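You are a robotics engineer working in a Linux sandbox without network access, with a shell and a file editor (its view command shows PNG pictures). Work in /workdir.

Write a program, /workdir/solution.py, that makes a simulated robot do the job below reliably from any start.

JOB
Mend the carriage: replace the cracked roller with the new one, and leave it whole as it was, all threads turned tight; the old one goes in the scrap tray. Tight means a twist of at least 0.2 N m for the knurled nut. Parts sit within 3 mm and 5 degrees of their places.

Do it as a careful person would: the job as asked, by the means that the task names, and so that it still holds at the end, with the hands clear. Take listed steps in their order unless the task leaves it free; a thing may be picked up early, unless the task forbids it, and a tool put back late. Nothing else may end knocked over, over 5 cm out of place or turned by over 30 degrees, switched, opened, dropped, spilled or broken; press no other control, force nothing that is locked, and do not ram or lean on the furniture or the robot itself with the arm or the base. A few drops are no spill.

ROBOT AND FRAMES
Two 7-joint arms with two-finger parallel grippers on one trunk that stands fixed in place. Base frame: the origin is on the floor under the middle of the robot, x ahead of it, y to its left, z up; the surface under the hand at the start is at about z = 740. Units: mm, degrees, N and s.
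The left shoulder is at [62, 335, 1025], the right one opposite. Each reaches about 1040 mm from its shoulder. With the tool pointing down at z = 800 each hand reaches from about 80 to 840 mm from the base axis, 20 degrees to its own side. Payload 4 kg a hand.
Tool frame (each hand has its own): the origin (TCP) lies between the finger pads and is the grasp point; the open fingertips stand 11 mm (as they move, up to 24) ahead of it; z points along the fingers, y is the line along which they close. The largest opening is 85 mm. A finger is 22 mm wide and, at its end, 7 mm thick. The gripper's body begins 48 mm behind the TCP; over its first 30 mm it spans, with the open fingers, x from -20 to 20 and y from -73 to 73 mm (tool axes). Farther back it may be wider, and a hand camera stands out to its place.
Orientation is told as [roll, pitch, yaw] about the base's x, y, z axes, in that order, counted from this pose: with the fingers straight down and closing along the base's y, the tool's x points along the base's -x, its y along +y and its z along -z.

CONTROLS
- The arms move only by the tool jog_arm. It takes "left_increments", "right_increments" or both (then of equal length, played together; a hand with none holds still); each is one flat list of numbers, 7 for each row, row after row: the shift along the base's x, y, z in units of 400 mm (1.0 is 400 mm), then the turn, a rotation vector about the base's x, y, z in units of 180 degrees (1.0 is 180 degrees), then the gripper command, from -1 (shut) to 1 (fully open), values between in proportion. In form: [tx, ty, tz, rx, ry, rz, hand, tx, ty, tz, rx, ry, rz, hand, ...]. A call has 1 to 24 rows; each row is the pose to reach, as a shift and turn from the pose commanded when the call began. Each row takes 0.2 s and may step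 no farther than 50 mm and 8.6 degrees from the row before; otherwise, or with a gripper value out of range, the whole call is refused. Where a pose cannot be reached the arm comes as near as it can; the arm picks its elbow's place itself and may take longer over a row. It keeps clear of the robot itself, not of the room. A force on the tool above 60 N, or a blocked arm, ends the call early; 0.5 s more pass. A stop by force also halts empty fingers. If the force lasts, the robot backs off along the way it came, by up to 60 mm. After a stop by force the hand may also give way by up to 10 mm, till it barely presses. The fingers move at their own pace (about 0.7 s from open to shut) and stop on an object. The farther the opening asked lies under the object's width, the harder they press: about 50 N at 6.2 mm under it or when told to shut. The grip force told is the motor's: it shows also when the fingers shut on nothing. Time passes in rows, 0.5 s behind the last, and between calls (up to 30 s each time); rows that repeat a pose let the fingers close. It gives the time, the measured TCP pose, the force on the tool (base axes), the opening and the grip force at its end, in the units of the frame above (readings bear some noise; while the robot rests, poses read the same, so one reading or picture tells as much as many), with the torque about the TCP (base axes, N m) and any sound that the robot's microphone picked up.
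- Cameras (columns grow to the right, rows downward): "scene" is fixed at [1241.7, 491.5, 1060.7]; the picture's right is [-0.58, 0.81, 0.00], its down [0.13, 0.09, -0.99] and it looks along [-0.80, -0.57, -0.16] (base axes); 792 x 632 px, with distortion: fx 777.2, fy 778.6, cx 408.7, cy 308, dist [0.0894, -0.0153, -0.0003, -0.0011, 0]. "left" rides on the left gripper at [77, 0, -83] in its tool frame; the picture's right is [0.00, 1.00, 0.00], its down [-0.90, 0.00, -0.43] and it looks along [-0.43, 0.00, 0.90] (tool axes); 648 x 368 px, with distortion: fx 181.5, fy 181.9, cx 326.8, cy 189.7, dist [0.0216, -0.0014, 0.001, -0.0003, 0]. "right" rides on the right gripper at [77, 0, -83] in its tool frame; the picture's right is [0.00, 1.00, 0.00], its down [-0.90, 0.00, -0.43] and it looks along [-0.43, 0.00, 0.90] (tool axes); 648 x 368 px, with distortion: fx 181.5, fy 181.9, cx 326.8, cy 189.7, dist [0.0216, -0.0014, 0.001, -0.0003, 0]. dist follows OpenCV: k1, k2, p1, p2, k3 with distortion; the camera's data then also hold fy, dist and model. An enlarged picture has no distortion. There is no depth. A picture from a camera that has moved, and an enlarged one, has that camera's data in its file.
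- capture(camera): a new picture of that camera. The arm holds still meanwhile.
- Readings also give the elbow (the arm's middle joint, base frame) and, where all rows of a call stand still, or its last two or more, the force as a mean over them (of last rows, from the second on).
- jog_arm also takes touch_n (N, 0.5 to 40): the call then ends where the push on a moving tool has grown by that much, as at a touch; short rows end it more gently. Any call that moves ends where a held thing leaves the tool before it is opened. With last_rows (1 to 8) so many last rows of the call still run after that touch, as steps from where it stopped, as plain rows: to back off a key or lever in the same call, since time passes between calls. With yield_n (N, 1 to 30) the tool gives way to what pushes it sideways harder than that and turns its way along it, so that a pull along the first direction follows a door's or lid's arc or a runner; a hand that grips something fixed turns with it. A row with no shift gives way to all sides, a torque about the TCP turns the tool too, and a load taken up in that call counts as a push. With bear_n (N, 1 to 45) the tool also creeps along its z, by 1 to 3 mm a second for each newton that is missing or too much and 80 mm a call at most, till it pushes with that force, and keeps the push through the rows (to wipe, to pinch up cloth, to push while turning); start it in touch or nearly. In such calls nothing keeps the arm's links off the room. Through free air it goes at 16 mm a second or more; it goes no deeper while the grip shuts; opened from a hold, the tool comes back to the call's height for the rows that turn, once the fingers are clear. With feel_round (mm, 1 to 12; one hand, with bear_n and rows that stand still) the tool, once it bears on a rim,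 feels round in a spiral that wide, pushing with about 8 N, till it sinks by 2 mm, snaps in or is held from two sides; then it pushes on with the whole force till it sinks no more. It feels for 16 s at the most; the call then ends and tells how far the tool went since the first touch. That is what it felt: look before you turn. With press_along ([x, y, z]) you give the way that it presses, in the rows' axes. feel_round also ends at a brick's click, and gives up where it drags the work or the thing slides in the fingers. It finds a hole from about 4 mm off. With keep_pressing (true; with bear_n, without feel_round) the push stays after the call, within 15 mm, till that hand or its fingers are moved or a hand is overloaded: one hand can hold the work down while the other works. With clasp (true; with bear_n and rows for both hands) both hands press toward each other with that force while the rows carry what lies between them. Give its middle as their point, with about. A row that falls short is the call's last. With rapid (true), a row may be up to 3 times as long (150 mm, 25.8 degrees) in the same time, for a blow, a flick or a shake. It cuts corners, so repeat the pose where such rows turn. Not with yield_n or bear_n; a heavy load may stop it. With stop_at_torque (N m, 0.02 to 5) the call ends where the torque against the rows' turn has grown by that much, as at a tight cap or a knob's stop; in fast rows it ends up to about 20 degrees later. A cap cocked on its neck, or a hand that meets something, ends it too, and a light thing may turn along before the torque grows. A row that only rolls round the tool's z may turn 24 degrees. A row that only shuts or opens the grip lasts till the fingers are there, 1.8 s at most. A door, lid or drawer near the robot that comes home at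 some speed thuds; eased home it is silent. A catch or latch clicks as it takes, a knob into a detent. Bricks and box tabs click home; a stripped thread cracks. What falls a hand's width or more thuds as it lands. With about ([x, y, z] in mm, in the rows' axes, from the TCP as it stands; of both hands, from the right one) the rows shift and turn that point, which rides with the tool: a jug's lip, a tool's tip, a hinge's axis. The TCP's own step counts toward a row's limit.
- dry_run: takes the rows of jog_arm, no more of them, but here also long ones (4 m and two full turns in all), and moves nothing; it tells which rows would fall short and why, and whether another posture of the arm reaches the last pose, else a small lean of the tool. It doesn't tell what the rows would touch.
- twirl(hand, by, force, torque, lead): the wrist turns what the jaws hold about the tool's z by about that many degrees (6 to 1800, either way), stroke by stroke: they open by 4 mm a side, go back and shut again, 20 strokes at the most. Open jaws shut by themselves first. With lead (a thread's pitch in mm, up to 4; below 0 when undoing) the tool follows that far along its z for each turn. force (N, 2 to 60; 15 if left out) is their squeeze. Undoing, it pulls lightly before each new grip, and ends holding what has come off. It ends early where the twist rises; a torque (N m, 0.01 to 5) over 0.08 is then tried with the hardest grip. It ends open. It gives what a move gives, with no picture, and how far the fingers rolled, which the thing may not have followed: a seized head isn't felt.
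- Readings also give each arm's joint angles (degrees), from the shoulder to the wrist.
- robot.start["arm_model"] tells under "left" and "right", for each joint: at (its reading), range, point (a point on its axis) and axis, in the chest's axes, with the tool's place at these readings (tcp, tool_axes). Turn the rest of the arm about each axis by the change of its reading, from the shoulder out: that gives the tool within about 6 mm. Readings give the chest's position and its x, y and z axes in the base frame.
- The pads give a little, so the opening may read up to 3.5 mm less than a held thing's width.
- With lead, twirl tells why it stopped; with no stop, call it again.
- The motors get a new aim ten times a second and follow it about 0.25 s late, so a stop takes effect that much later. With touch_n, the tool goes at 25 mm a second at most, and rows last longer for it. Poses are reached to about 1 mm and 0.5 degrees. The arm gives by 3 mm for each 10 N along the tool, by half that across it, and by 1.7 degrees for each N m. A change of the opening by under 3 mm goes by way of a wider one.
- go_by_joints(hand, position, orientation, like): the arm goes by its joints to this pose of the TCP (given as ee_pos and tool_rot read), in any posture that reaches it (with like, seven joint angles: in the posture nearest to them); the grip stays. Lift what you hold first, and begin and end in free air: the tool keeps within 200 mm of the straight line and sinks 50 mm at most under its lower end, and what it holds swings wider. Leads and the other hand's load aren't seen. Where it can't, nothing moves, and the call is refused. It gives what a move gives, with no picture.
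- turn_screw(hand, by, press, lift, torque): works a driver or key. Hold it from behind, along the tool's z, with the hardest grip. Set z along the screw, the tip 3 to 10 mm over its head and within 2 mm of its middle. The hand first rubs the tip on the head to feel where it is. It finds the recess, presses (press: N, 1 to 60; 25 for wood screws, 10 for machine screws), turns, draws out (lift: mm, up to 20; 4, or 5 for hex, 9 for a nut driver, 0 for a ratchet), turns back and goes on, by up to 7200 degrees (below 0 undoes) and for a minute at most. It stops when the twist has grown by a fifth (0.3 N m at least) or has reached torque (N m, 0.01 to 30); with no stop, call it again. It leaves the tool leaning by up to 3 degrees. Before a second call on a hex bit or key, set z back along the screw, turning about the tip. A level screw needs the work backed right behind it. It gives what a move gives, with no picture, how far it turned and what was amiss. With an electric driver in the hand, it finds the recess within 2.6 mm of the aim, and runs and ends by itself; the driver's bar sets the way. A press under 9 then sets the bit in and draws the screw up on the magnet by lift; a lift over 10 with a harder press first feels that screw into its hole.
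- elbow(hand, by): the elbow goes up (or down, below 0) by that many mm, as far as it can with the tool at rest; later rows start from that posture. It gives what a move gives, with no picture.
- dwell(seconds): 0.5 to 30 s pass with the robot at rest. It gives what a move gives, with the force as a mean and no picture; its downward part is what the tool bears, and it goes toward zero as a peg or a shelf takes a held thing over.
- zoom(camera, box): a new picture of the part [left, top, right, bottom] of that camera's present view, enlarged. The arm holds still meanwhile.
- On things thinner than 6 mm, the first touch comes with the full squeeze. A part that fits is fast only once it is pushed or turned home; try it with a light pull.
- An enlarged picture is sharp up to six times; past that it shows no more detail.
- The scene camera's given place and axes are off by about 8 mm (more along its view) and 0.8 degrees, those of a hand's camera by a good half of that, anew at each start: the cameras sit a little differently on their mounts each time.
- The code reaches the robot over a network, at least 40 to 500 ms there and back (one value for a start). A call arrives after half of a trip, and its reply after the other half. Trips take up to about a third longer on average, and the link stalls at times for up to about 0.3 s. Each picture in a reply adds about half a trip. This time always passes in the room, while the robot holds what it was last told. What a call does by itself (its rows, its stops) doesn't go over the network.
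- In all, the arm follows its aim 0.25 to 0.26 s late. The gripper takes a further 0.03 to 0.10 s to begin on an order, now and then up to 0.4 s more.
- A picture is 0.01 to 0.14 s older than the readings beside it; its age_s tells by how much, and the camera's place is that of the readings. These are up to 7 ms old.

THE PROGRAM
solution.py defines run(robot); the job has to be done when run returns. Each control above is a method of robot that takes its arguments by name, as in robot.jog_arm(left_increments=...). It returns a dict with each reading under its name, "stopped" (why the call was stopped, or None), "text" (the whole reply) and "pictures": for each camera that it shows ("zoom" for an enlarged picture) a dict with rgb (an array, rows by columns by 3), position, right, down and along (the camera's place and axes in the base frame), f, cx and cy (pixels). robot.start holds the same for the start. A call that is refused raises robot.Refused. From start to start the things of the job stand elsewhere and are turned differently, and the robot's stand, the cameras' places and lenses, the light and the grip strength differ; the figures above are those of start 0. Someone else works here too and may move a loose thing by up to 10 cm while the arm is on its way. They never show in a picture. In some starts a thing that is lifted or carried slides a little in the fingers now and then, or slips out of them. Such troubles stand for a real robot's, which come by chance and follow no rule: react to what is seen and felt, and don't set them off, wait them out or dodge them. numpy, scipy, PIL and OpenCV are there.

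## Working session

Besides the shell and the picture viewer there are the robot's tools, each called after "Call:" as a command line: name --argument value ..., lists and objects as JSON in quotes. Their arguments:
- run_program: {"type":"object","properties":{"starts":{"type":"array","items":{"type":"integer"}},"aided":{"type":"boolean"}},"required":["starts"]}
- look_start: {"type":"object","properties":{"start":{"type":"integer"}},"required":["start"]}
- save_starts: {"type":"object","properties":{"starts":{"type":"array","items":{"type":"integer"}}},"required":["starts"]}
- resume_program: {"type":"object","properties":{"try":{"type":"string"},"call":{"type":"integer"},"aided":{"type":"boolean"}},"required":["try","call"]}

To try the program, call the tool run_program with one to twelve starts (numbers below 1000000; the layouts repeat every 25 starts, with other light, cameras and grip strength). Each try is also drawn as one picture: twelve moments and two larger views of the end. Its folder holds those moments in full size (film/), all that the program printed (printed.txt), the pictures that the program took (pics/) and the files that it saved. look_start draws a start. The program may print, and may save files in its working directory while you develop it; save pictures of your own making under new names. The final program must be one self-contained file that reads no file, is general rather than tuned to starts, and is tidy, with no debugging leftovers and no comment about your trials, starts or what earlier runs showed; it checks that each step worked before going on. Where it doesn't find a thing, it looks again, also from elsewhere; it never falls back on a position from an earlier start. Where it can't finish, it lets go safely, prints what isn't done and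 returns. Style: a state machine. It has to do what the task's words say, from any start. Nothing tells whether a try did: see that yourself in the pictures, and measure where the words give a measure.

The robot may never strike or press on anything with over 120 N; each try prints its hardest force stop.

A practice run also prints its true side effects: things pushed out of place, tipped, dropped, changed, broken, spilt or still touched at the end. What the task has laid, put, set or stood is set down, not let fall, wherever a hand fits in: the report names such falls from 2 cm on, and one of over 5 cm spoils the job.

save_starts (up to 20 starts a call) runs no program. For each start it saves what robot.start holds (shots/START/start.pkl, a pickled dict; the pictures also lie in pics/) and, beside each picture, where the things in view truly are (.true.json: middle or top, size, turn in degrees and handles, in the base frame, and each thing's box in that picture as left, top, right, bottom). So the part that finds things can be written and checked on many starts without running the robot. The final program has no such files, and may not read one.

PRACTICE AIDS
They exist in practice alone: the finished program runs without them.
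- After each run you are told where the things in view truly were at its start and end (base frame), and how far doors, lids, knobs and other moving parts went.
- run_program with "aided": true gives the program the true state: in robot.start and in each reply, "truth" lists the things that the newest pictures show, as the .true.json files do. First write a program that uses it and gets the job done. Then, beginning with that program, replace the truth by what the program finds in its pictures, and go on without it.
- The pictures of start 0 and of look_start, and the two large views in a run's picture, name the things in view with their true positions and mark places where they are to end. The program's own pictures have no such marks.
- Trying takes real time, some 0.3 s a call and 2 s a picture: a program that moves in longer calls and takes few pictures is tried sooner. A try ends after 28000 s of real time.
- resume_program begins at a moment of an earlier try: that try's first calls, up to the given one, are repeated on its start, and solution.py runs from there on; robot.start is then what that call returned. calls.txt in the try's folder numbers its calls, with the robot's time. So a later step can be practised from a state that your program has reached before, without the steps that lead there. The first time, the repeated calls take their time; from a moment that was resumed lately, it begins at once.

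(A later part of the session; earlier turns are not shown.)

```bash
cd /workdir && cat src/30_table.py src/40_hand.py
```

```text
# --------------------------------------------------------------- table map

@lru_cache
def hand_points(opening):
    """Points on the gripper, its camera and the wrist, in the tool's frame."""
    camera = np.array(list(product((45, 100), (-24, 24), (-62, -160))), float)
    connector = np.array(list(product((-60, -30), (-25, 25), (-85, -130))), float)
    edges = [np.linspace(a, b, 5) for block in hand_blocks(opening) + [camera, connector]
             for a, b in combinations(block, 2)]
    wrist = [circle(radius, z)[::7] for radius, z in ((40, -82), (48, -140), (48, -220))]
    return np.unique(np.round(np.vstack(edges + wrist) / 2) * 2, axis=0)


class TableMap:
    """Where the table is bare, and how high things stand on the rest of it."""

    CELL = 2.0
    ORIGIN = np.array([100.0, -600.0])
    SHAPE = (550, 500)

    def __init__(self, z):
        self.z = z
        rows, columns = np.indices(self.SHAPE)
        flat = np.dstack([columns, rows]) * self.CELL + self.ORIGIN
        self.points = np.dstack([flat, np.full(self.SHAPE, z)])
        self.bare = np.zeros(self.SHAPE, bool)
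        self.shunned = np.zeros(self.SHAPE, bool)     # may have been covered since the survey
        self.clutter = None                           # taken by things of no concern
        self.heights = np.zeros(self.SHAPE)
        self.room_by_level = {}

    def distances(self, point):
        return np.linalg.norm((self.points - point)[..., :2], axis=2)

    def cells(self, points):
        return (np.asarray(points)[..., :2] - self.ORIGIN) / self.CELL

    def depth(self, mask):
        """For each cell, how far it lies inside the mask."""
        return cv2.distanceTransform(mask.astype(np.uint8), cv2.DIST_L2, 5).clip(max=1e3) * self.CELL

    def footprint(self, points):
        hull = cv2.convexHull(np.round(self.cells(points)).astype(np.int32))
        return cv2.fillConvexPoly(np.zeros(self.SHAPE, np.uint8), hull, 1) > 0

    def survey(self, views, seeds):
        """Note where any view shows bare table; most of the seed points lie on it."""
        self.bare = np.any([sample(view.bare_table(seeds), view.project(self.points)) > 0.5
                            for view in views], axis=0)
        self.shunned[:] = False

    def shun(self, pose, radius):
        self.shunned |= self.distances(pose[:3, 3]) < radius

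    def shows_through(self, body):
        """Whether the table was seen where this body should cover it."""
        return self.bare[self.footprint(body)].mean() > 0.3

    def tops(self, blocks):
        """The height of these blocks over each cell."""
        return np.max([self.footprint(block) * np.float32(block[:, 2].max() - self.z)
                       for block in blocks], axis=0)

    def unexplained(self, blocks):
        """How deep each cell lies in a patch that is neither bare nor these blocks' shadow."""
        known = np.any([self.footprint(block) for block in blocks], axis=0)
        return self.depth(~self.bare & (self.depth(~known) > 18))

    def note_clutter(self, blocks):
        """With all parts known, the patches that they don't account for are other things."""
        depth = self.unexplained(blocks)
        self.bare = depth == 0
        if self.clutter is None:
            self.clutter = self.depth(depth <= 6) < 8

    def taken_places(self, blocks):
        """Places on the table, and on top of these blocks, where something else may lie."""
        depth, tops = self.depth(~self.bare), self.tops(blocks)
        taken = (depth > 0) & (depth < 80)
        if self.clutter is not None:
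            taken &= ~self.clutter
        return (self.points + tops[..., None] * UP)[::2, ::2][taken[::2, ::2]]

    def raise_heights(self, blocks):
        """Known things get their heights; unknown ones are taken to rise steeply."""
        depth = self.unexplained(blocks)
        self.heights = np.maximum(np.where(depth > 6, np.minimum(15 + 2 * depth, 270), 0),
                                  self.tops(blocks))
        self.room_by_level = {}

    def free_room(self):
        """For each cell, the radius of the free table round it."""
        return self.depth((self.heights == 0) & ~self.shunned)

    def room(self, height):
        """For each cell, the distance to the nearest thing that is higher than this."""
        if height not in self.room_by_level:
            self.room_by_level[height] = self.depth(self.heights <= height + 0.5)
        return self.room_by_level[height]

    def clearance(self, points):
        """The least level distance from these points to anything as high as they are."""
        heights = np.clip(points[:, 2] - self.z, 0, 280)
        levels = np.where(heights < 130, heights // 2 * 2, heights // 10 * 10)
        columns, rows = np.clip(np.round(self.cells(points)).astype(int),
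                                0, np.subtract(self.SHAPE[::-1], 1)).T
        return min(self.room(level)[rows[levels == level], columns[levels == level]].min()
                   for level in np.unique(levels))


# -------------------------------------------------------------------- hand

def tool_axes(yaw, tilt=0.0):
    """Fingers down, turned by yaw; a tilt points them toward the camera's side."""
    return turn(UP, yaw) @ turn((0, 1, 0), tilt) @ np.diag([-1.0, 1.0, -1.0])


def tool_yaw(pose):
    """The tool's yaw, counted within the wrist's range."""
    return wrapped(bearing(pose[:3, 1]) + 60) - 150


def poses_between(start, goal, step):
    """A straight way in rows, turning the wrist the way that its range allows."""
    swing = tool_yaw(goal) - tool_yaw(start)
    rest = rotation_vector(turn(UP, -swing) @ goal[:3, :3] @ start[:3, :3].T)
    shift = goal[:3, 3] - start[:3, 3]
    rows = max(np.linalg.norm(shift) / step, (abs(swing) + np.linalg.norm(rest)) / 8, 1)
    shares = np.linspace(0, 1, int(np.ceil(rows)) + 1)[1:]
    if np.linalg.norm(shift) * shares[0] > 8:
        shares = np.r_[shares[:-1], 1 - shares[0] * np.array([0.4, 0.1, 0])]
    return [make_pose(start[:3, 3] + share * shift,
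                      turn(UP, share * swing) @ turn(rest, share) @ start[:3, :3])
            for share in shares]


class Hand:
    """One arm with its gripper and camera, driven by absolute poses."""

    def __init__(self, robot, side):
        self.robot, self.side, self.reply = robot, side, robot.start
        self.aim = self.pose
        self.asked_opening = min(self.opening, WIDEST)
        self.heard = ""
        self.lens = robot.start["pictures"][side]
        self.mount = np.linalg.inv(self.pose) @ camera_pose(self.lens)
        self.correction = np.eye(4)
        model = robot.start["arm_model"][side]
        shoulder, elbow, wrist = np.array(model["point"])[1::2]
        self.shoulder = shoulder + robot.start["chest position"]
        self.length = np.linalg.norm(elbow - shoulder) + np.linalg.norm(wrist - elbow)
        self.wrist = -UP * np.linalg.norm(wrist - model["tcp"])

    def reading(self, name):
        return np.array(self.reply[f"{self.side}_{name}"])

    @property
    def pose(self):
        axes = Rotation.from_euler("xyz", self.reading("tool_rot"), degrees=True).as_matrix()
        return make_pose(self.reading("ee_pos"), axes @ tool_axes(0))

    @property
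    def opening(self):
        return float(self.reading("gripper_width"))

    @property
    def is_twisted(self):
        """Whether the last joint stands a turn away from where tool_yaw supposes it."""
        return abs(self.reading("joint angles")[6] - tool_yaw(self.pose) - 140) > 170

    def holds(self, width):
        return abs(self.opening - width) < 3.5 and self.reading("grasp_force") > 5

    def slack(self, pose):
        """How much farther the arm could stretch at this pose."""
        return self.length - np.linalg.norm(transform(pose, self.wrist) - self.shoulder)

    def leaned_into_reach(self, pose):
        """The pose, with the wrist leaned toward the shoulder as far as reach needs."""
        axis = np.cross(pose[:3, 3] - self.shoulder, UP)
        for angle in range(0, 60, 2):
            leaned = make_pose(pose[:3, 3], turn(axis / np.linalg.norm(axis), angle) @ pose[:3, :3])
            if self.slack(leaned) > 12:
                break
        return leaned

    def steps_to(self, poses):
        return [(pose[:3, 3] - self.aim[:3, 3], rotation_vector(pose[:3, :3] @ self.aim[:3, :3].T))
                for pose in poses]

    def increments(self, steps):
        grip = np.clip(2 * self.asked_opening / WIDEST - 1, -1, 1)
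        rows = [[*shift / 400, *rotation / 180, grip] for shift, rotation in steps]
        return {f"{self.side}_increments": np.ravel(rows).tolist()}

    def can_reach(self, *poses):
        way = [row for start, goal in zip((self.aim, *poses), poses)
               for row in poses_between(start, goal, 40)[::-6][::-1]]
        return "fall short" not in self.robot.dry_run(**self.increments(self.steps_to(way)))["text"]

    def jog(self, steps, **guard):
        """Run one call. True if its touch or torque guard ended it."""
        self.reply = self.robot.jog_arm(**self.increments(steps), **guard)
        self.heard += str(self.reply.get("heard", ""))
        shift, rotation = steps[-1]
        stopped = self.reply["stopped"] or ""
        if "on the row's line" in stopped:
            done = (self.pose[:3, 3] - self.aim[:3, 3]) @ shift / max(shift @ shift, 1e-9)
            shift, rotation = done * shift, done * rotation
        self.aim = make_pose(self.aim[:3, 3] + shift, turn(rotation, 1) @ self.aim[:3, :3])
        short = "out of reach" in self.reply["text"]
        missed_by = np.linalg.norm(self.aim[:3, 3] - self.pose[:3, 3])
        if short or (stopped and "on the row's line" not in stopped):
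            self.aim = self.pose
        if stopped and "asked" not in stopped:
            raise Setback(stopped)
        if short and not stopped and missed_by > 5:
            raise Setback("a pose was out of reach")
        return bool(stopped)

    def move(self, *goals, step=40.0, rest=0, opening=None, **guard):
        """Go straight from goal to goal, then rest some rows. True if a guard ended it."""
        if opening is not None:
            self.asked_opening = opening
        rows = [row for start, goal in zip((self.aim, *goals), goals) if not np.allclose(start, goal)
                for row in poses_between(start, goal, step)] or [goals[-1]]
        rows += [goals[-1]] * rest
        calls = np.array_split(rows, -(-len(rows) // 22))
        return any(self.jog(self.steps_to(call), **guard) for call in calls)

    def settle(self, goal, within=0.6):
        """Come to rest in free air, exactly over the goal. True if something is in the way."""
        if self.move(goal, step=5, rest=2, touch_n=10):
            return True
        for _ in range(4):
            if apart(self.pose, goal) < within:
                break
            error, twist = self.steps_to([self.pose])[0]
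            self.aim = make_pose(self.aim[:3, 3] + 0.3 * error, turn(twist, 0.3) @ self.aim[:3, :3])
            self.move(goal, rest=1)
        return False

    def roll(self, angle, rise=0.0, step=20.0, **guard):
        """Turn about the tool's axis, anticlockwise seen from above, while rising."""
        back = -self.aim[:3, 2]
        shares = np.linspace(0, 1, int(abs(angle) // step) + 2)[1:]
        return self.jog([(back * rise * share, back * angle * share) for share in shares], **guard)

    def set_fingers(self, opening):
        self.move(self.aim, opening=opening)

    def feel(self, on_rim):
        """Press lightly downward, feeling round for a hole or giving way sideways."""
        way = {"feel_round": 4} if on_rim else {"yield_n": 2}
        self.reply = self.robot.jog_arm(**self.increments(self.steps_to([self.aim] * 6)),
                                        bear_n=8, press_along=[0, 0, -1], **way)
        self.aim = self.pose

    def tighten(self, torque):
        """Turn a nut slowly till it resists with this torque, and a little on. True if it did."""
        reached = self.roll(-50, step=2.5, stop_at_torque=torque)
        self.roll(-8, step=2.5)
        return reached

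    def go_by_joints(self, position, yaw, **posture):
        self.reply = self.robot.go_by_joints(hand=self.side, position=list(map(float, position)),
                                             orientation=[0, 0, yaw], **posture)
        self.aim = self.pose

    def finder(self, pose):
        """The camera's geometry with the tool at this pose."""
        view = View(self.lens, self.mount, self.correction)
        view.pose = pose @ self.mount @ self.correction
        return view

    def would_see(self, points, pose):
        """Whether these points would show from this pose, past the open fingers."""
        view = self.finder(pose).without([transform(pose, block) for block in hand_blocks(WIDEST)])
        return view.shows(points).mean() > 0.8

    def look(self, points=None, margin=12.0):
        """A view enlarged on these points, or the whole view, without the fingers."""
        size = np.array(self.lens["rgb"].shape[1::-1])
        low, high = np.zeros(2), size
        if points is not None:
            finder = self.finder(self.pose)
            pixels = finder.project(points)
            border = margin * finder.scale(np.mean(points, axis=0))
            low = np.clip(pixels.min(0) - border, 0, size - 40)
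            high = np.clip(pixels.max(0) + border, low + 40, size)
        reply = self.robot.zoom(camera=self.side, box=[int(edge) for edge in (*low, *high)])
        view = View(reply["pictures"]["zoom"], self.mount, self.correction)
        fingers = [transform(view.tool, block) for block in hand_blocks(self.opening)]
        return view.without(fingers, margin=0.6)
```

```bash
cd /workdir && sed -n 1,380p src/50_job.py
```

```text
# --------------------------------------------------------------------- job

CARRY_HEIGHT = 70.0            # TCP over the table: a load clears the loose things
TRAVEL_HEIGHT = 162.0          # the empty hand clears the carriage
SURVEY_HEIGHT = 310.0          # the hand clears everything on the table
HOVER = 45.0
PLAY = 12.0                    # the open fingers' room round a part
SQUEEZE = 7.0                  # asking this much under a part's width gives the hardest grip
RIGHTING_TILT = 58.0           # from this tilt the hand can give a part a quarter turn
STROKE_YAWS = (-300.0, 0.0)
SURVEY_STATIONS = ((430, -30, -90), (640, -210, -90), (580, -20, -90),
                   (620, -120, -10), (480, 110, -60), (380, -200, -170), (600, -200, -270))
WORKING_POSTURE = [15, 28, -40, 75, 18, 83, 36]    # leaves the wrist room for whole strokes
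MOST_SETBACKS = 12             # with any one part


class Place(Enum):
    SEAT = "in the carriage"
    POST = "loose on its stud or pin"
    TABLE = "on the table"
    TRAY = "in the scrap tray"
    HAND = "in the hand"
    ASTRAY = "tipped over or lying on something"
    UNKNOWN = "not found"


class State(Enum):
    SURVEY = auto()
    CALIBRATE = auto()
    INVENTORY = auto()
    CHOOSE = auto()
    SEARCH = auto()
    GRASP = auto()
    UNSCREW = auto()
    LIFT = auto()
    PARK = auto()
    SCRAP = auto()
    OFFER = auto()
    PUSH_HOME = auto()
    SCREW = auto()
    CHECK_SEAT = auto()
    INSPECT = auto()
    RECOVER = auto()
    GIVE_UP = auto()
    END = auto()


@dataclass(eq=False)
class Part:
    kind: Kind
    seat: np.ndarray = None     # its pose when built in
    pose: np.ndarray = None     # where it was last known to be
    place: Place = Place.UNKNOWN

    @property
    def body(self):
        return transform(self.pose, self.kind.body)


def grip_on(kind, pose, yaw, tilt=0.0, offset=0.0):
    """The tool's pose for a grip; tilted fingers take the part with their lower corner."""
    axes = tool_axes(yaw, tilt)
    across = np.clip(offset - 8 * tilt / 25, -8, 8)
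    rise = kind.tip_z + (11 * np.sign(tilt) + across) * np.sin(np.radians(tilt)) / 2
    tip = axes @ (across, 0, tip_ahead(kind.width))
    return make_pose(kind.footing(pose) + UP * rise - tip, axes)


class Repair:
    """The state machine. Each state is the method of its name and returns the next."""

    def __init__(self, robot):
        self.hand, self.idle_hand = Hand(robot, "right"), Hand(robot, "left")
        self.troubles = (Setback, robot.Refused)
        self.carriage = None
        self.table = TableMap(TABLE_Z)
        self.views = []         # the latest survey
        self.tray, self.old_roller = Part(TRAY), None
        self.parts = []
        self.plan = []          # (part, the place it has to get to), in order
        self.held = None        # the held part's pose in the tool's frame
        self.width = 0.0        # of the part between the fingers
        self.setbacks = Counter()

    def run(self):
        state = State.SURVEY
        while state is not State.END:
            try:
                state = getattr(self, state.name.lower())()
            except self.troubles as trouble:
                print(f"{state.name.lower()}: {trouble}")
                state = State.RECOVER if self.may_try_again() else State.GIVE_UP

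    @property
    def part(self):
        return self.plan[0][0] if self.plan else None

    @property
    def goal(self):
        return self.plan[0][1] if self.plan else None

    def may_try_again(self):
        self.setbacks[self.part] += 1
        return self.setbacks[self.part] <= MOST_SETBACKS

    def seat(self, kind, x=0.0, y=0.0):
        return self.carriage @ make_pose((x, y, kind.seat_z))

    def post_top(self, part):
        return self.table.z + (STUD_TOP if part.kind.seat_z >= COVER.seat_z else PIN_TOP)

    def others(self, part=None):
        """The parts, but for this one, that lie in a known place."""
        return [other for other in self.parts
                if other is not part and other.place not in (Place.HAND, Place.UNKNOWN)]

    def blocks(self, without=None):
        """Everything whose place is known, as convex blocks."""
        return [transform(self.carriage, block) for block in FRAME_BLOCKS] + [
            transform(part.pose, block) for part in self.others(without)
            for block in part.kind.blocks or [part.kind.body]]

    # Finding things

    def survey(self):
        idle = self.idle_hand
        aside = make_pose(idle.shoulder + [340, 85, 95], idle.aim[:3, :3])
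        try:
            idle.move(at_height(idle.aim, aside[2, 3]), aside)
        except Setback:
            idle.go_by_joints(aside[:3, 3], 0)
        self.look_round()
        self.carriage = find_carriage(self.views)
        if self.carriage is None:
            raise Setback("the carriage is not in view")
        return State.CALIBRATE

    def calibrate(self):
        """View the caps from all round, for the studs' places and the camera's own."""
        caps = np.array([transform(self.seat(CAP, x), CAP.middle) for x in (-STUD_X, STUD_X)])
        whole = np.vstack([caps, transform(self.carriage, oblong(130, 88, 17, COLLAR.seat_z))])
        views = []
        for yaw, tilt, height in ((-100, 0, 250), (-10, 0, 170), (-100, 0, 170),
                                  (-170, 20, 170), (-280, 0, 170), (-190, 0, 170)):
            station = make_pose(self.carriage[:3, 3] + UP * height, tool_axes(yaw, tilt))
            self.hand.move(self.hand.leaned_into_reach(station), rest=3)
            views.append(self.hand.look(whole, margin=5))
        sightings = [(view, cap, pixel) for view in views for cap in (0, 1)
                     if (pixel := cap_pixel(view, caps[cap])) is not None]
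        if len(sightings) < 9:
            raise Setback("the caps do not show from all round")
        self.hand.correction, caps = solve_calibration(sightings, caps)
        for view in views + self.views:
            view.pose = view.stated @ self.hand.correction
        self.carriage = make_pose(caps.mean(0) - UP * CAP.seat_z - CAP.middle,
                                  turn(UP, bearing(caps[1] - caps[0])))
        self.table = TableMap(self.carriage[2, 3])
        brown = [colour_share(views, OLD_ROLLER, self.seat(OLD_ROLLER, *corner))
                 for corner in CORNERS]
        if max(brown) <= 1.5 * sorted(brown)[-2]:
            raise Setback("no roller stands out as the cracked one")
        self.make_plan(CORNERS[np.argmax(brown)])
        return State.INVENTORY

    def make_plan(self, corner):
        def built_in(kind, *at):
            return Part(kind, self.seat(kind, *at), self.seat(kind, *at), Place.SEAT)

        above = [built_in(kind, x) for kind in (CAP, NUT) for x in (-STUD_X, STUD_X)]
        above += [built_in(CLAMP), built_in(COVER), built_in(COLLAR, *corner)]
        sound = [built_in(kind, *at) for kind in (ROLLER, COLLAR) for at in CORNERS if at != corner]
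        new_roller = Part(ROLLER, self.seat(ROLLER, *corner))
        self.old_roller = built_in(OLD_ROLLER, *corner)
        self.parts = [self.tray, *above, *sound, self.old_roller, new_roller]
        self.plan = [(part, Place.TABLE) for part in above] + [(self.old_roller, Place.TRAY)]
        self.plan += [(part, Place.SEAT) for part in (new_roller, *above[::-1])]

    def inventory(self):
        """From the survey: where the table is bare, and where the missing things are."""
        table = self.table
        table.survey(self.views, transform(self.carriage, along_loop(oblong(290, 180, 70, 0), 6)[0]))
        for part in self.parts:
            if part.place in (Place.TABLE, Place.TRAY) and table.shows_through(part.body):
                part.place = Place.UNKNOWN
        for part in self.parts:
            if part.place is Place.UNKNOWN and not self.find(part):
                raise Setback(f"the {part.kind.name} is not in view")
        table.note_clutter(self.blocks())
        return State.CHOOSE

    def search(self):
        """Look for a missing part: on its stud or pin if it was near that, else all over."""
        part = self.part
        if part.place is Place.UNKNOWN and part.pose is not None and apart(part.pose, part.seat) < 50:
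            if self.examine(part, shifted(part.seat, UP * 4)):
                return State.CHOOSE
        self.look_round()
        return State.INVENTORY

    def look_round(self):
        """Take whole views from high up; after a setback, from more places."""
        hand, z = self.hand, self.table.z + SURVEY_HEIGHT
        self.withdraw()
        self.views = []
        for x, y, yaw in SURVEY_STATIONS[:None if self.setbacks else 3]:
            station = hand.leaned_into_reach(make_pose((x, y, z), tool_axes(yaw)))
            hand.move(station, rest=1, opening=WIDEST)
            self.views.append(hand.look())

    def views_round(self, points):
        """Close views of these points from several sides, as far as the arm gets there."""
        hand, views = self.hand, []

        def take(station):
            self.travel(station, WIDEST)
            views.append(hand.look(points, margin=0))

        for yaw in sorted((-30, -120, -210, -300), reverse=tool_yaw(hand.aim) > -165):
            for height, back in ((175, 60), (200, 0), (SURVEY_HEIGHT, 60)):
                station = make_pose(points.mean(0) + tool_axes(yaw)[:, 0] * back, tool_axes(yaw))
                station = hand.leaned_into_reach(at_height(station, self.table.z + height))
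                if (hand.would_see(points, station)
                        and self.table.clearance(transform(station, hand_points(WIDEST))) > 8
                        and hand.can_reach(station)):
                    take(station)
                    break
        far = [view.tool for view in self.views if view.shows(points).mean() > 0.8]
        far.sort(key=lambda station: apart(station, make_pose(points.mean(0))))
        for station in far[:max(3 - len(views), 0)]:
            take(station)
        return views

    def without_lookalikes(self, views, part):
        """The views with all else of the part's colour blanked out."""
        bodies = [other.body for other in self.others(part) if other.kind.colour is part.kind.colour]
        return [view.without(bodies) for view in views]

    def find(self, part):
        """Examine the places where the survey suggests the part is. True once it is found."""
        places = self.table.taken_places(self.blocks())
        distance = 0 if part.pose is None else np.linalg.norm(places - part.pose[:3, 3], axis=1)
        guesses = likely_poses(self.without_lookalikes(self.views, part), part.kind,
                               places, weights=1 / (1 + distance / 300))
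        return any(self.examine(part, guess) for guess in guesses)

    def examine(self, part, guess):
        """Look from several sides whether the part is near the guess, and how it lies."""
        kind = part.kind
        self.table.raise_heights(self.blocks(without=part))
        views = self.views_round(transform(guess, kind.middle + (kind.lattice - kind.middle)
                                           * (1 + 16 / kind.radius)))
        if not views:
            return False
        if apart(guess, part.seat if kind is not TRAY else self.carriage) > 3:
            views = self.without_lookalikes(views, part)
        pose, match, _ = fit_any_way_up(views, kind, guess)
        if match < 0.62 or colour_share(views, kind, pose) < 0.5:
            return False
        if kind.is_long and part.pose is not None and pose[:3, 0] @ part.pose[:3, 0] < 0:
            pose = kind.spun(pose, 180)
        flat = settled_on(self.table.z, views, kind, pose)
        if flat is not None:
            part.pose, part.place = flat, Place.TABLE if lean(flat) < 45 else Place.ASTRAY
        elif kind is TRAY or kind.footing(pose)[2] < self.table.z - 5:
            return False
        elif self.is_on_post(part, pose):
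            part.pose, part.place = at_height(part.seat, max(pose[2, 3], part.seat[2, 3])), Place.POST
        else:
            part.pose, part.place = pose, Place.ASTRAY
        if part is self.old_roller and apart(pose, self.tray.pose) < 48:
            part.place = Place.TRAY
        return True

    def is_on_post(self, part, pose):
        skew = wrapped(bearing(pose[:3, 0]) - bearing(part.seat[:3, 0]), 180) * part.kind.is_long
        return (apart(pose, part.seat) < 3 and lean(pose) < 10 and abs(skew) < 5
                and pose[2, 3] < self.post_top(part) - 3)

    def confirm(self, part):
        """Make sure by a close look that a loose part lies where it is thought to."""
        kind = part.kind
        view = self.hand.look(part.body)
        if self.held is not None:
            view = view.without([transform(view.tool @ self.held, self.part.kind.body)], margin=4)
        pose, match, _ = fit_pose([view], kind, part.pose, (9, 9, 0, 0, 0, kind.spin))
        if match < 0.6 or colour_share([view], kind, pose) < 0.5:
            part.place = Place.UNKNOWN
            self.table.shun(part.pose, 100 + kind.radius)
            raise Setback(f"the {kind.name} is not where it was")
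        part.pose = pose

    # Planning moves

    def choose(self):
        while self.plan and self.part.place is self.goal:
            self.plan.pop(0)
        if not self.plan:
            return State.INSPECT
        if self.held is None:
            if any(part.place is Place.UNKNOWN for part in self.parts):
                return State.SEARCH
            stray = next((part for part in self.parts if part.place is Place.ASTRAY), None)
            if stray is not None:
                self.plan.insert(0, (stray, Place.TABLE))
                return State.GRASP if self.may_try_again() else State.GIVE_UP
            return State.GRASP
        if self.goal is Place.SEAT:
            return State.OFFER
        if self.goal is Place.TRAY and self.tray.place is Place.TABLE:
            return State.SCRAP
        return State.PARK

    def best_pose(self, poses, opening):
        """Of these tool poses, one that is clear of things, in easy reach and upright."""
        rated = []
        for pose in poses:
            slack = min(self.hand.slack(pose), self.hand.slack(shifted(pose, UP * HOVER)))
            if slack < 0 or not STROKE_YAWS[0] <= tool_yaw(pose) <= STROKE_YAWS[1] + 5:
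                continue
            room = self.table.clearance(transform(pose, hand_points(opening)))
            if room > 0:
                swing = abs(tool_yaw(pose) - tool_yaw(self.hand.aim))
                cost = slant(pose) + 0.01 * swing - 0.4 * min(slack, 25) + 60 / min(room, 15)
                rated.append((cost, pose))
        rated.sort(key=lambda entry: entry[0])
        return next((pose for _, pose in rated[:12]
                     if self.hand.can_reach(shifted(pose, UP * HOVER), pose)), None)

    def righting_grip(self, kind, pose):
        """A grip from which a tipped part can be turned a quarter toward upright, or None."""
        spacing = 20 if lean(pose) > 135 else 180 if kind.reversible else 360
        yaws = bearing(pose[:3, 2]) + np.arange(0, 360, spacing)
        return self.best_pose([grip_on(kind, pose, yaw, RIGHTING_TILT) for yaw in yaws],
                              kind.width + PLAY)

    def best_grip(self, part):
        """The tool's pose for taking the part, and the part's width between the fingers."""
        kind, pose = part.kind, part.pose
        if lean(pose) > 70 and (grip := self.righting_grip(kind, pose)) is not None:
            return grip, kind.width
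        if kind.is_long:
            ways = [(bearing(pose[:3, 0]) + np.array([0, 180]), kind.width)]
        elif 12 < lean(pose) < 168:
            across = bearing(pose[:3, 2]) + np.array([0, 180])
            ways = [(across, kind.width)] + [(across + 90, kind.height)] * int(70 < lean(pose) < 110)
        else:
            ways = [(range(0, 360, 10), kind.width)]
        on_post = part.place in (Place.SEAT, Place.POST)
        tilts = (0,) if kind is NUT and on_post else (0, 4, -4, 10, -10, 18, -18, 26, 34, 42, 50, 58)
        for offset, (yaws, width) in product((0,) if on_post else (0, 6, -6), ways):
            grips = [grip_on(kind, pose, yaw, tilt, offset) for yaw in yaws for tilt in tilts]
            if (grip := self.best_pose(grips, width + PLAY)) is not None:
                return grip, width
        if not on_post:
            part.place = Place.UNKNOWN
        raise Setback(f"the hand cannot get at the {kind.name}")

    def best_delivery(self, target, spins=range(0, 360, 10)):
        """The tool's pose that brings the held part to the target, or None.

        A round part may be spun about the vertical; a long one only end for end, if need be.
        """
        kind = self.part.kind
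        for choice in ([0], [180]) if kind.is_long else [spins]:
            poses = [kind.spun(target, spin) @ np.linalg.inv(self.held) for spin in choice]
            if (tool := self.best_pose(poses, self.width + PLAY)) is not None:
                return tool
        return None

    def travel(self, goal, opening=None):
        """Go to the goal, climbing over what is in the way. A load goes low and slowly."""
        hand = self.hand
        points = hand_points(round(max(hand.opening, opening or 0)))
        low, step = TRAVEL_HEIGHT, 40
        if self.held is not None:
            points = np.vstack([points, transform(self.held, self.part.kind.lattice)])
            low, step = CARRY_HEIGHT, 20
        levels = self.table.z + np.arange(low, SURVEY_HEIGHT + 10, 10)

        def raised(pose, z):
```

```bash
cd /workdir && sed -n 380,720p src/50_job.py; cat dev/build.sh; ls dev; ls runs | tail -20
```

```text
        def raised(pose, z):
            return hand.leaned_into_reach(at_height(pose, z))

        def is_clear(pose):
            return self.table.clearance(transform(pose, points) - UP * 12) > 5

        way = [hand.aim, *poses_between(hand.aim, goal, 8)]
        needs = np.array([next((z for z in levels if is_clear(raised(pose, z))), levels[-1])
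                          for pose in way])
        high = np.flatnonzero(needs > levels[0])
        start_z, goal_z = (max(levels[0], pose[2, 3]) for pose in (hand.aim, goal))
        corners = [raised(hand.aim, start_z), raised(goal, goal_z), goal]
        if len(high):
            before, after = way[max(high[0] - 2, 0)], way[min(high[-1] + 2, len(way) - 1)]
            corners[1:1] = [raised(before, start_z), raised(before, max(start_z, needs.max())),
                            raised(after, max(goal_z, needs.max())), raised(after, goal_z)]
        hand.move(*corners, step=step, rest=2, opening=opening)

    def rise(self, **guard):
        """Draw the hand straight up from whatever it is at. True if the guard stopped it."""
        z = self.hand.aim[2, 3]
        top = max(z, min(z + HOVER, self.table.z + TRAVEL_HEIGHT))
        return self.hand.move(at_height(self.hand.aim, top), step=12, rest=2, **guard)

    def withdraw(self):
        """Go up clear of everything, and untwist the arm if it needs that."""
        hand, z = self.hand, self.table.z + SURVEY_HEIGHT
        twisted = hand.is_twisted
        hand.move(hand.leaned_into_reach(at_height(hand.aim, z + 70 * twisted)))
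        if twisted:
            x, y, yaw = SURVEY_STATIONS[0]
            hand.go_by_joints((x, y, z + 70), yaw, like=WORKING_POSTURE)

    # Taking parts

    def grasp(self):
        hand, part, kind = self.hand, self.part, self.part.kind
        self.table.raise_heights(self.blocks(without=part))
        grip, self.width = self.best_grip(part)
        self.travel(shifted(grip, UP * HOVER), self.width + PLAY)
        if part.place is Place.TABLE or lean(part.pose) > 70:
            before = part.pose
            self.confirm(part)
            if kind.is_long:
                grip = part.pose @ np.linalg.inv(before) @ grip
            else:
                grip = shifted(grip, kind.footing(part.pose) - kind.footing(before))
        loose = part.place in (Place.TABLE, Place.ASTRAY)
        met = (hand.settle(shifted(grip, UP * (np.ptp(part.body[:, 2]) + 4)), within=0.8)
               or hand.move(grip, step=4, touch_n=6))
        if met and hand.pose[2, 3] > grip[2, 3] + 3:
            if loose:
                part.place = Place.UNKNOWN
            raise Setback(f"the fingers met something on their way to the {kind.name}")
        if kind is NUT and not loose:
            return State.SCREW if self.goal is Place.SEAT else State.UNSCREW
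        self.take_hold()
        return State.PUSH_HOME if self.goal is Place.SEAT and not loose else State.LIFT

    def close_on_part(self):
        self.hand.set_fingers(self.width - SQUEEZE)
        if not self.hand.holds(self.width):
            self.hand.move(self.hand.aim, rest=2)
        if not self.hand.holds(self.width):
            self.part.place = Place.UNKNOWN
            raise Setback(f"the fingers did not close on the {self.part.kind.name}")

    def take_hold(self):
        """Grip firmly. The pads centre the part and square it up."""
        part, kind = self.part, self.part.kind
        self.close_on_part()
        held = np.linalg.inv(self.hand.pose) @ part.pose
        up = held[:3, 2] * ([1, 0, 1] if abs(held[1, 2]) < 0.7 else [0, 1, 0])
        if kind.reversible and up[2] > 0:
            up = -up
        along = held[:3, 0] * [1, not kind.is_long, 1]
        axes = Rotation.align_vectors([up, along], [UP, (1, 0, 0)], [np.inf, 1])[0].as_matrix()
        self.held = make_pose(transform(held, kind.middle) * [1, 0, 1] - axes @ kind.middle, axes)
        part.place = Place.HAND
        self.measure_held(np.cross(self.hand.pose[:3, 1], UP), reach=6)

    def measure_held(self, direction, reach=10):
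        """Look how far the held part lies off its supposed place, in this direction."""
        kind = self.part.kind
        self.check_grip()
        view = self.hand.look(transform(self.hand.pose @ self.held, kind.body), margin=8)
        closing = view.tool[:3, 1]
        frame = np.column_stack([direction, closing, np.cross(direction, closing)])
        span = (reach, 0.8, 0, 0, 0, 0 if kind.is_long else kind.spin)
        pose, match, _ = fit_pose([view], kind, view.tool @ self.held, span, frame)
        if match > 0.5:
            offset = (np.linalg.inv(view.tool) @ pose - self.held)[:3, 3]
            self.held = shifted(self.held, offset * [1, 0, 1])

    def check_grip(self):
        if not self.hand.holds(self.width):
            raise Setback(f"the {self.part.kind.name} has left the fingers")

    def let_go(self, place):
        self.part.pose, self.part.place, self.held = self.hand.pose @ self.held, place, None
        self.hand.set_fingers(self.width + PLAY)

    def regrip_nut(self, yaw):
        """Open, swing the wrist to this yaw and take the nut again, on the stud's axis."""
        hand = self.hand
        hand.set_fingers(NUT.width + 9)
        hand.roll(yaw - tool_yaw(hand.aim))
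        hand.move(grip_on(NUT, self.part.pose, yaw))
        self.close_on_part()

    def unscrew(self):
        """Undo the nut stroke by stroke, till it follows a light pull."""
        hand, nut = self.hand, self.part
        first, last = STROKE_YAWS
        for _ in range(14):
            self.regrip_nut(first)
            height = nut.pose[2, 3] - nut.seat[2, 3]
            advance = min(THREAD_PITCH * (last - first) / 360, THREAD_LENGTH - height)
            hand.roll(last - first, advance)
            nut.pose, nut.place = shifted(nut.pose, UP * advance), Place.POST
            if height + advance < THREAD_LENGTH - 1:
                continue
            self.take_hold()
            if not hand.move(shifted(hand.aim, UP * 7), step=2, touch_n=7):
                return State.LIFT
            self.held, nut.place = None, Place.POST
        nut.place = Place.UNKNOWN
        raise Setback("the nut does not come off")

    def lift(self):
        hand, part = self.hand, self.part
        start, rise = hand.aim, 15
        if apart(part.pose, self.carriage) < 60:
            rise = max(rise, self.post_top(part) + 5 - part.kind.footing(part.pose)[2])
        if hand.move(shifted(start, UP * rise), step=5, touch_n=25):
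            hand.move(start, step=4, touch_n=10)
            self.let_go(Place.UNKNOWN)
            raise Setback(f"the {part.kind.name} sticks")
        self.check_grip()
        return State.CHOOSE

    # Setting parts down

    def free_spots(self):
        """Points on the table with room for the held part and the fingers, best first."""
        table, kind = self.table, self.part.kind
        room = table.free_room()
        if kind.is_long:
            ends = [table.points + self.carriage[:3, 0] * x for x in (-28, 0, 28)]
            room = np.min([sample(room, table.cells(end)) for end in ends], axis=0)
        spare = room - np.ptp(kind.body[:, 1]) / 2 - 20
        stretch = table.distances(self.hand.shoulder)
        usable = (spare > 0) & (stretch > 330) & (stretch < self.hand.length - 55)
        merit = np.minimum(spare, 25) - 0.1 * table.distances(self.part.seat[:3, 3])
        while usable.any():
            spot = table.points[usable][merit[usable].argmax()]
            usable &= table.distances(spot) > 40
            yield spot

    def resting_axes(self):
        """How the held part can be set down: upright, else on its side, else upside down."""
        options = [tool_axes(0, tilt) @ self.held[:3, :3] for tilt in sorted(range(-37, 62), key=abs)]
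        axes = min(options, key=lambda a: round(lean(a) / 90) + round(abs(wrapped(lean(a), 90))))
        return levelled(axes) if lean(axes) > 45 else self.carriage[:3, :3]

    def park(self):
        """Set the held part on the table; if not upright, then so that it can be righted."""
        kind, axes = self.part.kind, self.resting_axes()
        for spot in self.free_spots():
            target = kind.resting(axes, spot)
            spins = range(0, 360, 10)
            if lean(target) > 45:
                spins = [spin for spin in spins[::3]
                         if self.righting_grip(kind, kind.spun(target, spin)) is not None]
            if (tool := self.best_delivery(target, spins)) is not None:
                self.set_down(tool, Place.TABLE)
                return State.CHOOSE
        raise Setback(f"there is no room to put the {kind.name} down")

    def scrap(self):
        """Look at the tray from over it, then set the old roller down in its middle."""
        def over_tray():
            tool = self.best_delivery(shifted(self.tray.pose, UP * TRAY_FLOOR))
            if tool is None:
                self.tray.place = Place.UNKNOWN
                raise Setback("the hand cannot get into the scrap tray")
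            return tool

        self.travel(shifted(over_tray(), UP * 80))
        self.confirm(self.tray)
        self.table.raise_heights(self.blocks())
        self.set_down(over_tray(), Place.TRAY)
        return State.CHOOSE

    def set_down(self, tool, place):
        """Lower the held part till it stands, let go and look at it."""
        hand, part = self.hand, self.part
        target = tool @ self.held
        self.travel(shifted(tool, UP * 40))
        touched = hand.move(shifted(tool, -UP * 7), step=3, touch_n=4)
        self.check_grip()
        if not touched or hand.pose[2, 3] > tool[2, 3] + 9:
            self.table.shun(target, 40)
            raise Setback(f"the {part.kind.name} found no footing")
        self.let_go(place)
        part.pose = target
        self.rise()
        if not self.setbacks[part]:
            self.confirm(part)
            return
        part.place = Place.UNKNOWN
        if not self.examine(part, target):
            raise Setback(f"the {part.kind.name} is not where it was set down")

    # Building parts in

    def offer(self):
        """Bring the held part exactly over its stud or pin; held askew, it is taken anew."""
        hand, part = self.hand, self.part
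        tool = self.best_delivery(part.seat)
        if tool is None or slant(tool) > (2 if part.kind is NUT else 12):
            return State.PARK if self.may_try_again() else State.GIVE_UP
        on_top = at_height(tool @ self.held, self.post_top(part))
        self.travel(shifted(on_top, UP * 16) @ np.linalg.inv(self.held))
        self.measure_held(UP)
        hand.heard = ""
        hand.settle(shifted(on_top, UP * 4) @ np.linalg.inv(self.held))
        return State.PUSH_HOME

    def push_home(self):
        """Slide the held part down its post; where it catches, ease it sideways."""
        hand, part, kind = self.hand, self.part, self.part.kind
        home = part.seat[2, 3] + (THREAD_LENGTH if kind is NUT else 0)
        for _ in range(5):
            gap = (hand.aim @ self.held)[2, 3] - home
            hand.move(shifted(hand.aim, -UP * (gap + 8)), step=3, rest=2,
                      touch_n=18 if kind is CAP else 7)
            self.check_grip()
            foot = (hand.pose @ self.held)[2, 3]
            if foot < home + 3.5:
                self.let_go(Place.POST)
                part.pose = at_height(part.seat, home)
                return State.SCREW if kind is NUT else State.CHECK_SEAT
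            hand.feel(on_rim=foot > self.post_top(part) - 3)
        raise Setback(f"the {kind.name} does not go on")

    def screw(self):
        """Run the nut down stroke by stroke, then tighten it."""
        hand, nut = self.hand, self.part
        last, first = STROKE_YAWS
        for _ in range(12):
            self.regrip_nut(first)
            advance = min(THREAD_PITCH * (first - last) / 360, nut.pose[2, 3] - nut.seat[2, 3])
            if not hand.roll(last - first, -advance - 0.5, stop_at_torque=0.15):
                nut.pose = shifted(nut.pose, -UP * advance)
                continue
            for torque in NUT_TORQUES:
                self.regrip_nut(np.clip(tool_yaw(hand.aim), -200, -40))
                if hand.tighten(torque):
                    hand.set_fingers(NUT.width + PLAY)
                    return State.CHECK_SEAT
        self.plan.insert(0, (nut, Place.TABLE))
        raise Setback("the nut does not get tight")

    def check_seat(self):
        """Look whether the part is on its stud or pin, and right down."""
        part, kind = self.part, self.part.kind
        self.rise()
        travel = self.post_top(part) - part.seat[2, 3]
        ends = [transform(shifted(part.seat, UP * rise), kind.body) for rise in (0, travel)]
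        views = [self.hand.look(np.vstack(ends), margin=5)]
        pose, match, _ = fit_pose(views, kind, shifted(part.seat, UP * (travel / 2 - 2)),
                                  (0.3, 0.3, travel / 2, 0, 0, kind.spin))
        if match < 0.45 or colour_share(views, kind, pose) < 0.5 or pose[2, 3] > part.seat[2, 3] + 3:
            part.place = Place.UNKNOWN
            if not self.examine(part, pose) or part.place is not Place.POST:
                raise Setback(f"the {kind.name} does not show in its place")
            if part.pose[2, 3] > part.seat[2, 3] + 3:
                self.plan.insert(0, (part, Place.TABLE))
                raise Setback(f"the {kind.name} sits too high")
        if kind is CAP and "snap" not in self.hand.heard:
            self.plan.insert(0, (part, Place.TABLE))
            raise Setback("the cap has not snapped on")
        part.pose, part.place = part.seat, Place.SEAT
        return State.CHOOSE

    # Ending, and getting over setbacks

    def inspect(self):
        """Make sure that the old roller still lies in the tray, and leave the hands clear."""
        old = self.old_roller
        if not self.examine(old, old.pose) or old.place is not Place.TRAY:
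            old.place = self.tray.place = Place.UNKNOWN
            self.plan.append((old, Place.TRAY))
            raise Setback("the cracked roller does not show in the tray")
        self.withdraw()
        print("The carriage is mended; the cracked roller is in the scrap tray.")
        return State.END

    def recover(self):
        """Free the hand from where it is; a part that will not go in is taken anew."""
        if not self.parts:
            return State.SURVEY
        hand = self.hand
        hand.move(hand.aim, rest=2)
        if self.held is None:
            hand.set_fingers(max(hand.opening + 4, self.width + PLAY))
        elif not hand.holds(self.width) or self.rise(touch_n=25):
            self.let_go(Place.UNKNOWN)
        if self.held is not None:
            return State.CHOOSE if self.setbacks[self.part] % 2 else State.PARK
        self.rise()
        if hand.is_twisted:
            self.withdraw()
        return State.CHOOSE

    def give_up(self):
        """Put down what is held, draw back and tell what is left to do."""
        with suppress(*self.troubles):
            self.recover()
            if self.held is not None:
                self.park()
        with suppress(*self.troubles):
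            if self.held is not None:
                self.hand.move(at_height(self.hand.aim, self.table.z), step=5, touch_n=4)
                self.let_go(Place.ASTRAY)
            self.withdraw()
        if not self.parts:
            print("Not done: the carriage was not made out, and nothing was touched.")
        elif not self.plan:
            print("Not done: the last look at the scrap tray.")
        for part, goal in dict(self.plan).items():
            print(f"Not done: the {part.kind.name} is {part.place.value}, to be put {goal.value}.")
        return State.END


def run(robot):
    Repair(robot).run()
cd /workdir; cat src/[0-9]*.py > solution.py; [ "$1" = final ] || cat dev/logger.py $1 >> solution.py; python3 -m py_compile solution.py; date
base.py
build.sh
calib.pkl
d1.py
d2.py
drops.pkl
e1.py
e2.py
e3.py
e4.py
e5.py
ed.py
h1.py
held.py
lib.py
logger.py
mont.py
replay.py
screw.py
show.sh
src_v1
v1.py
v2.py
v3.py
v4.py
v5.py
v6.py
x_drop.py
x_twist.py
008_start31
008_start5
008_start6
008_start7
009_start0
009_start10
009_start27
009_start28
009_start29
009_start31
009_start5
009_start6
009_start7
009_start8
010_start0
010_start10
010_start7
011_start0
011_start10
011_start7
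```

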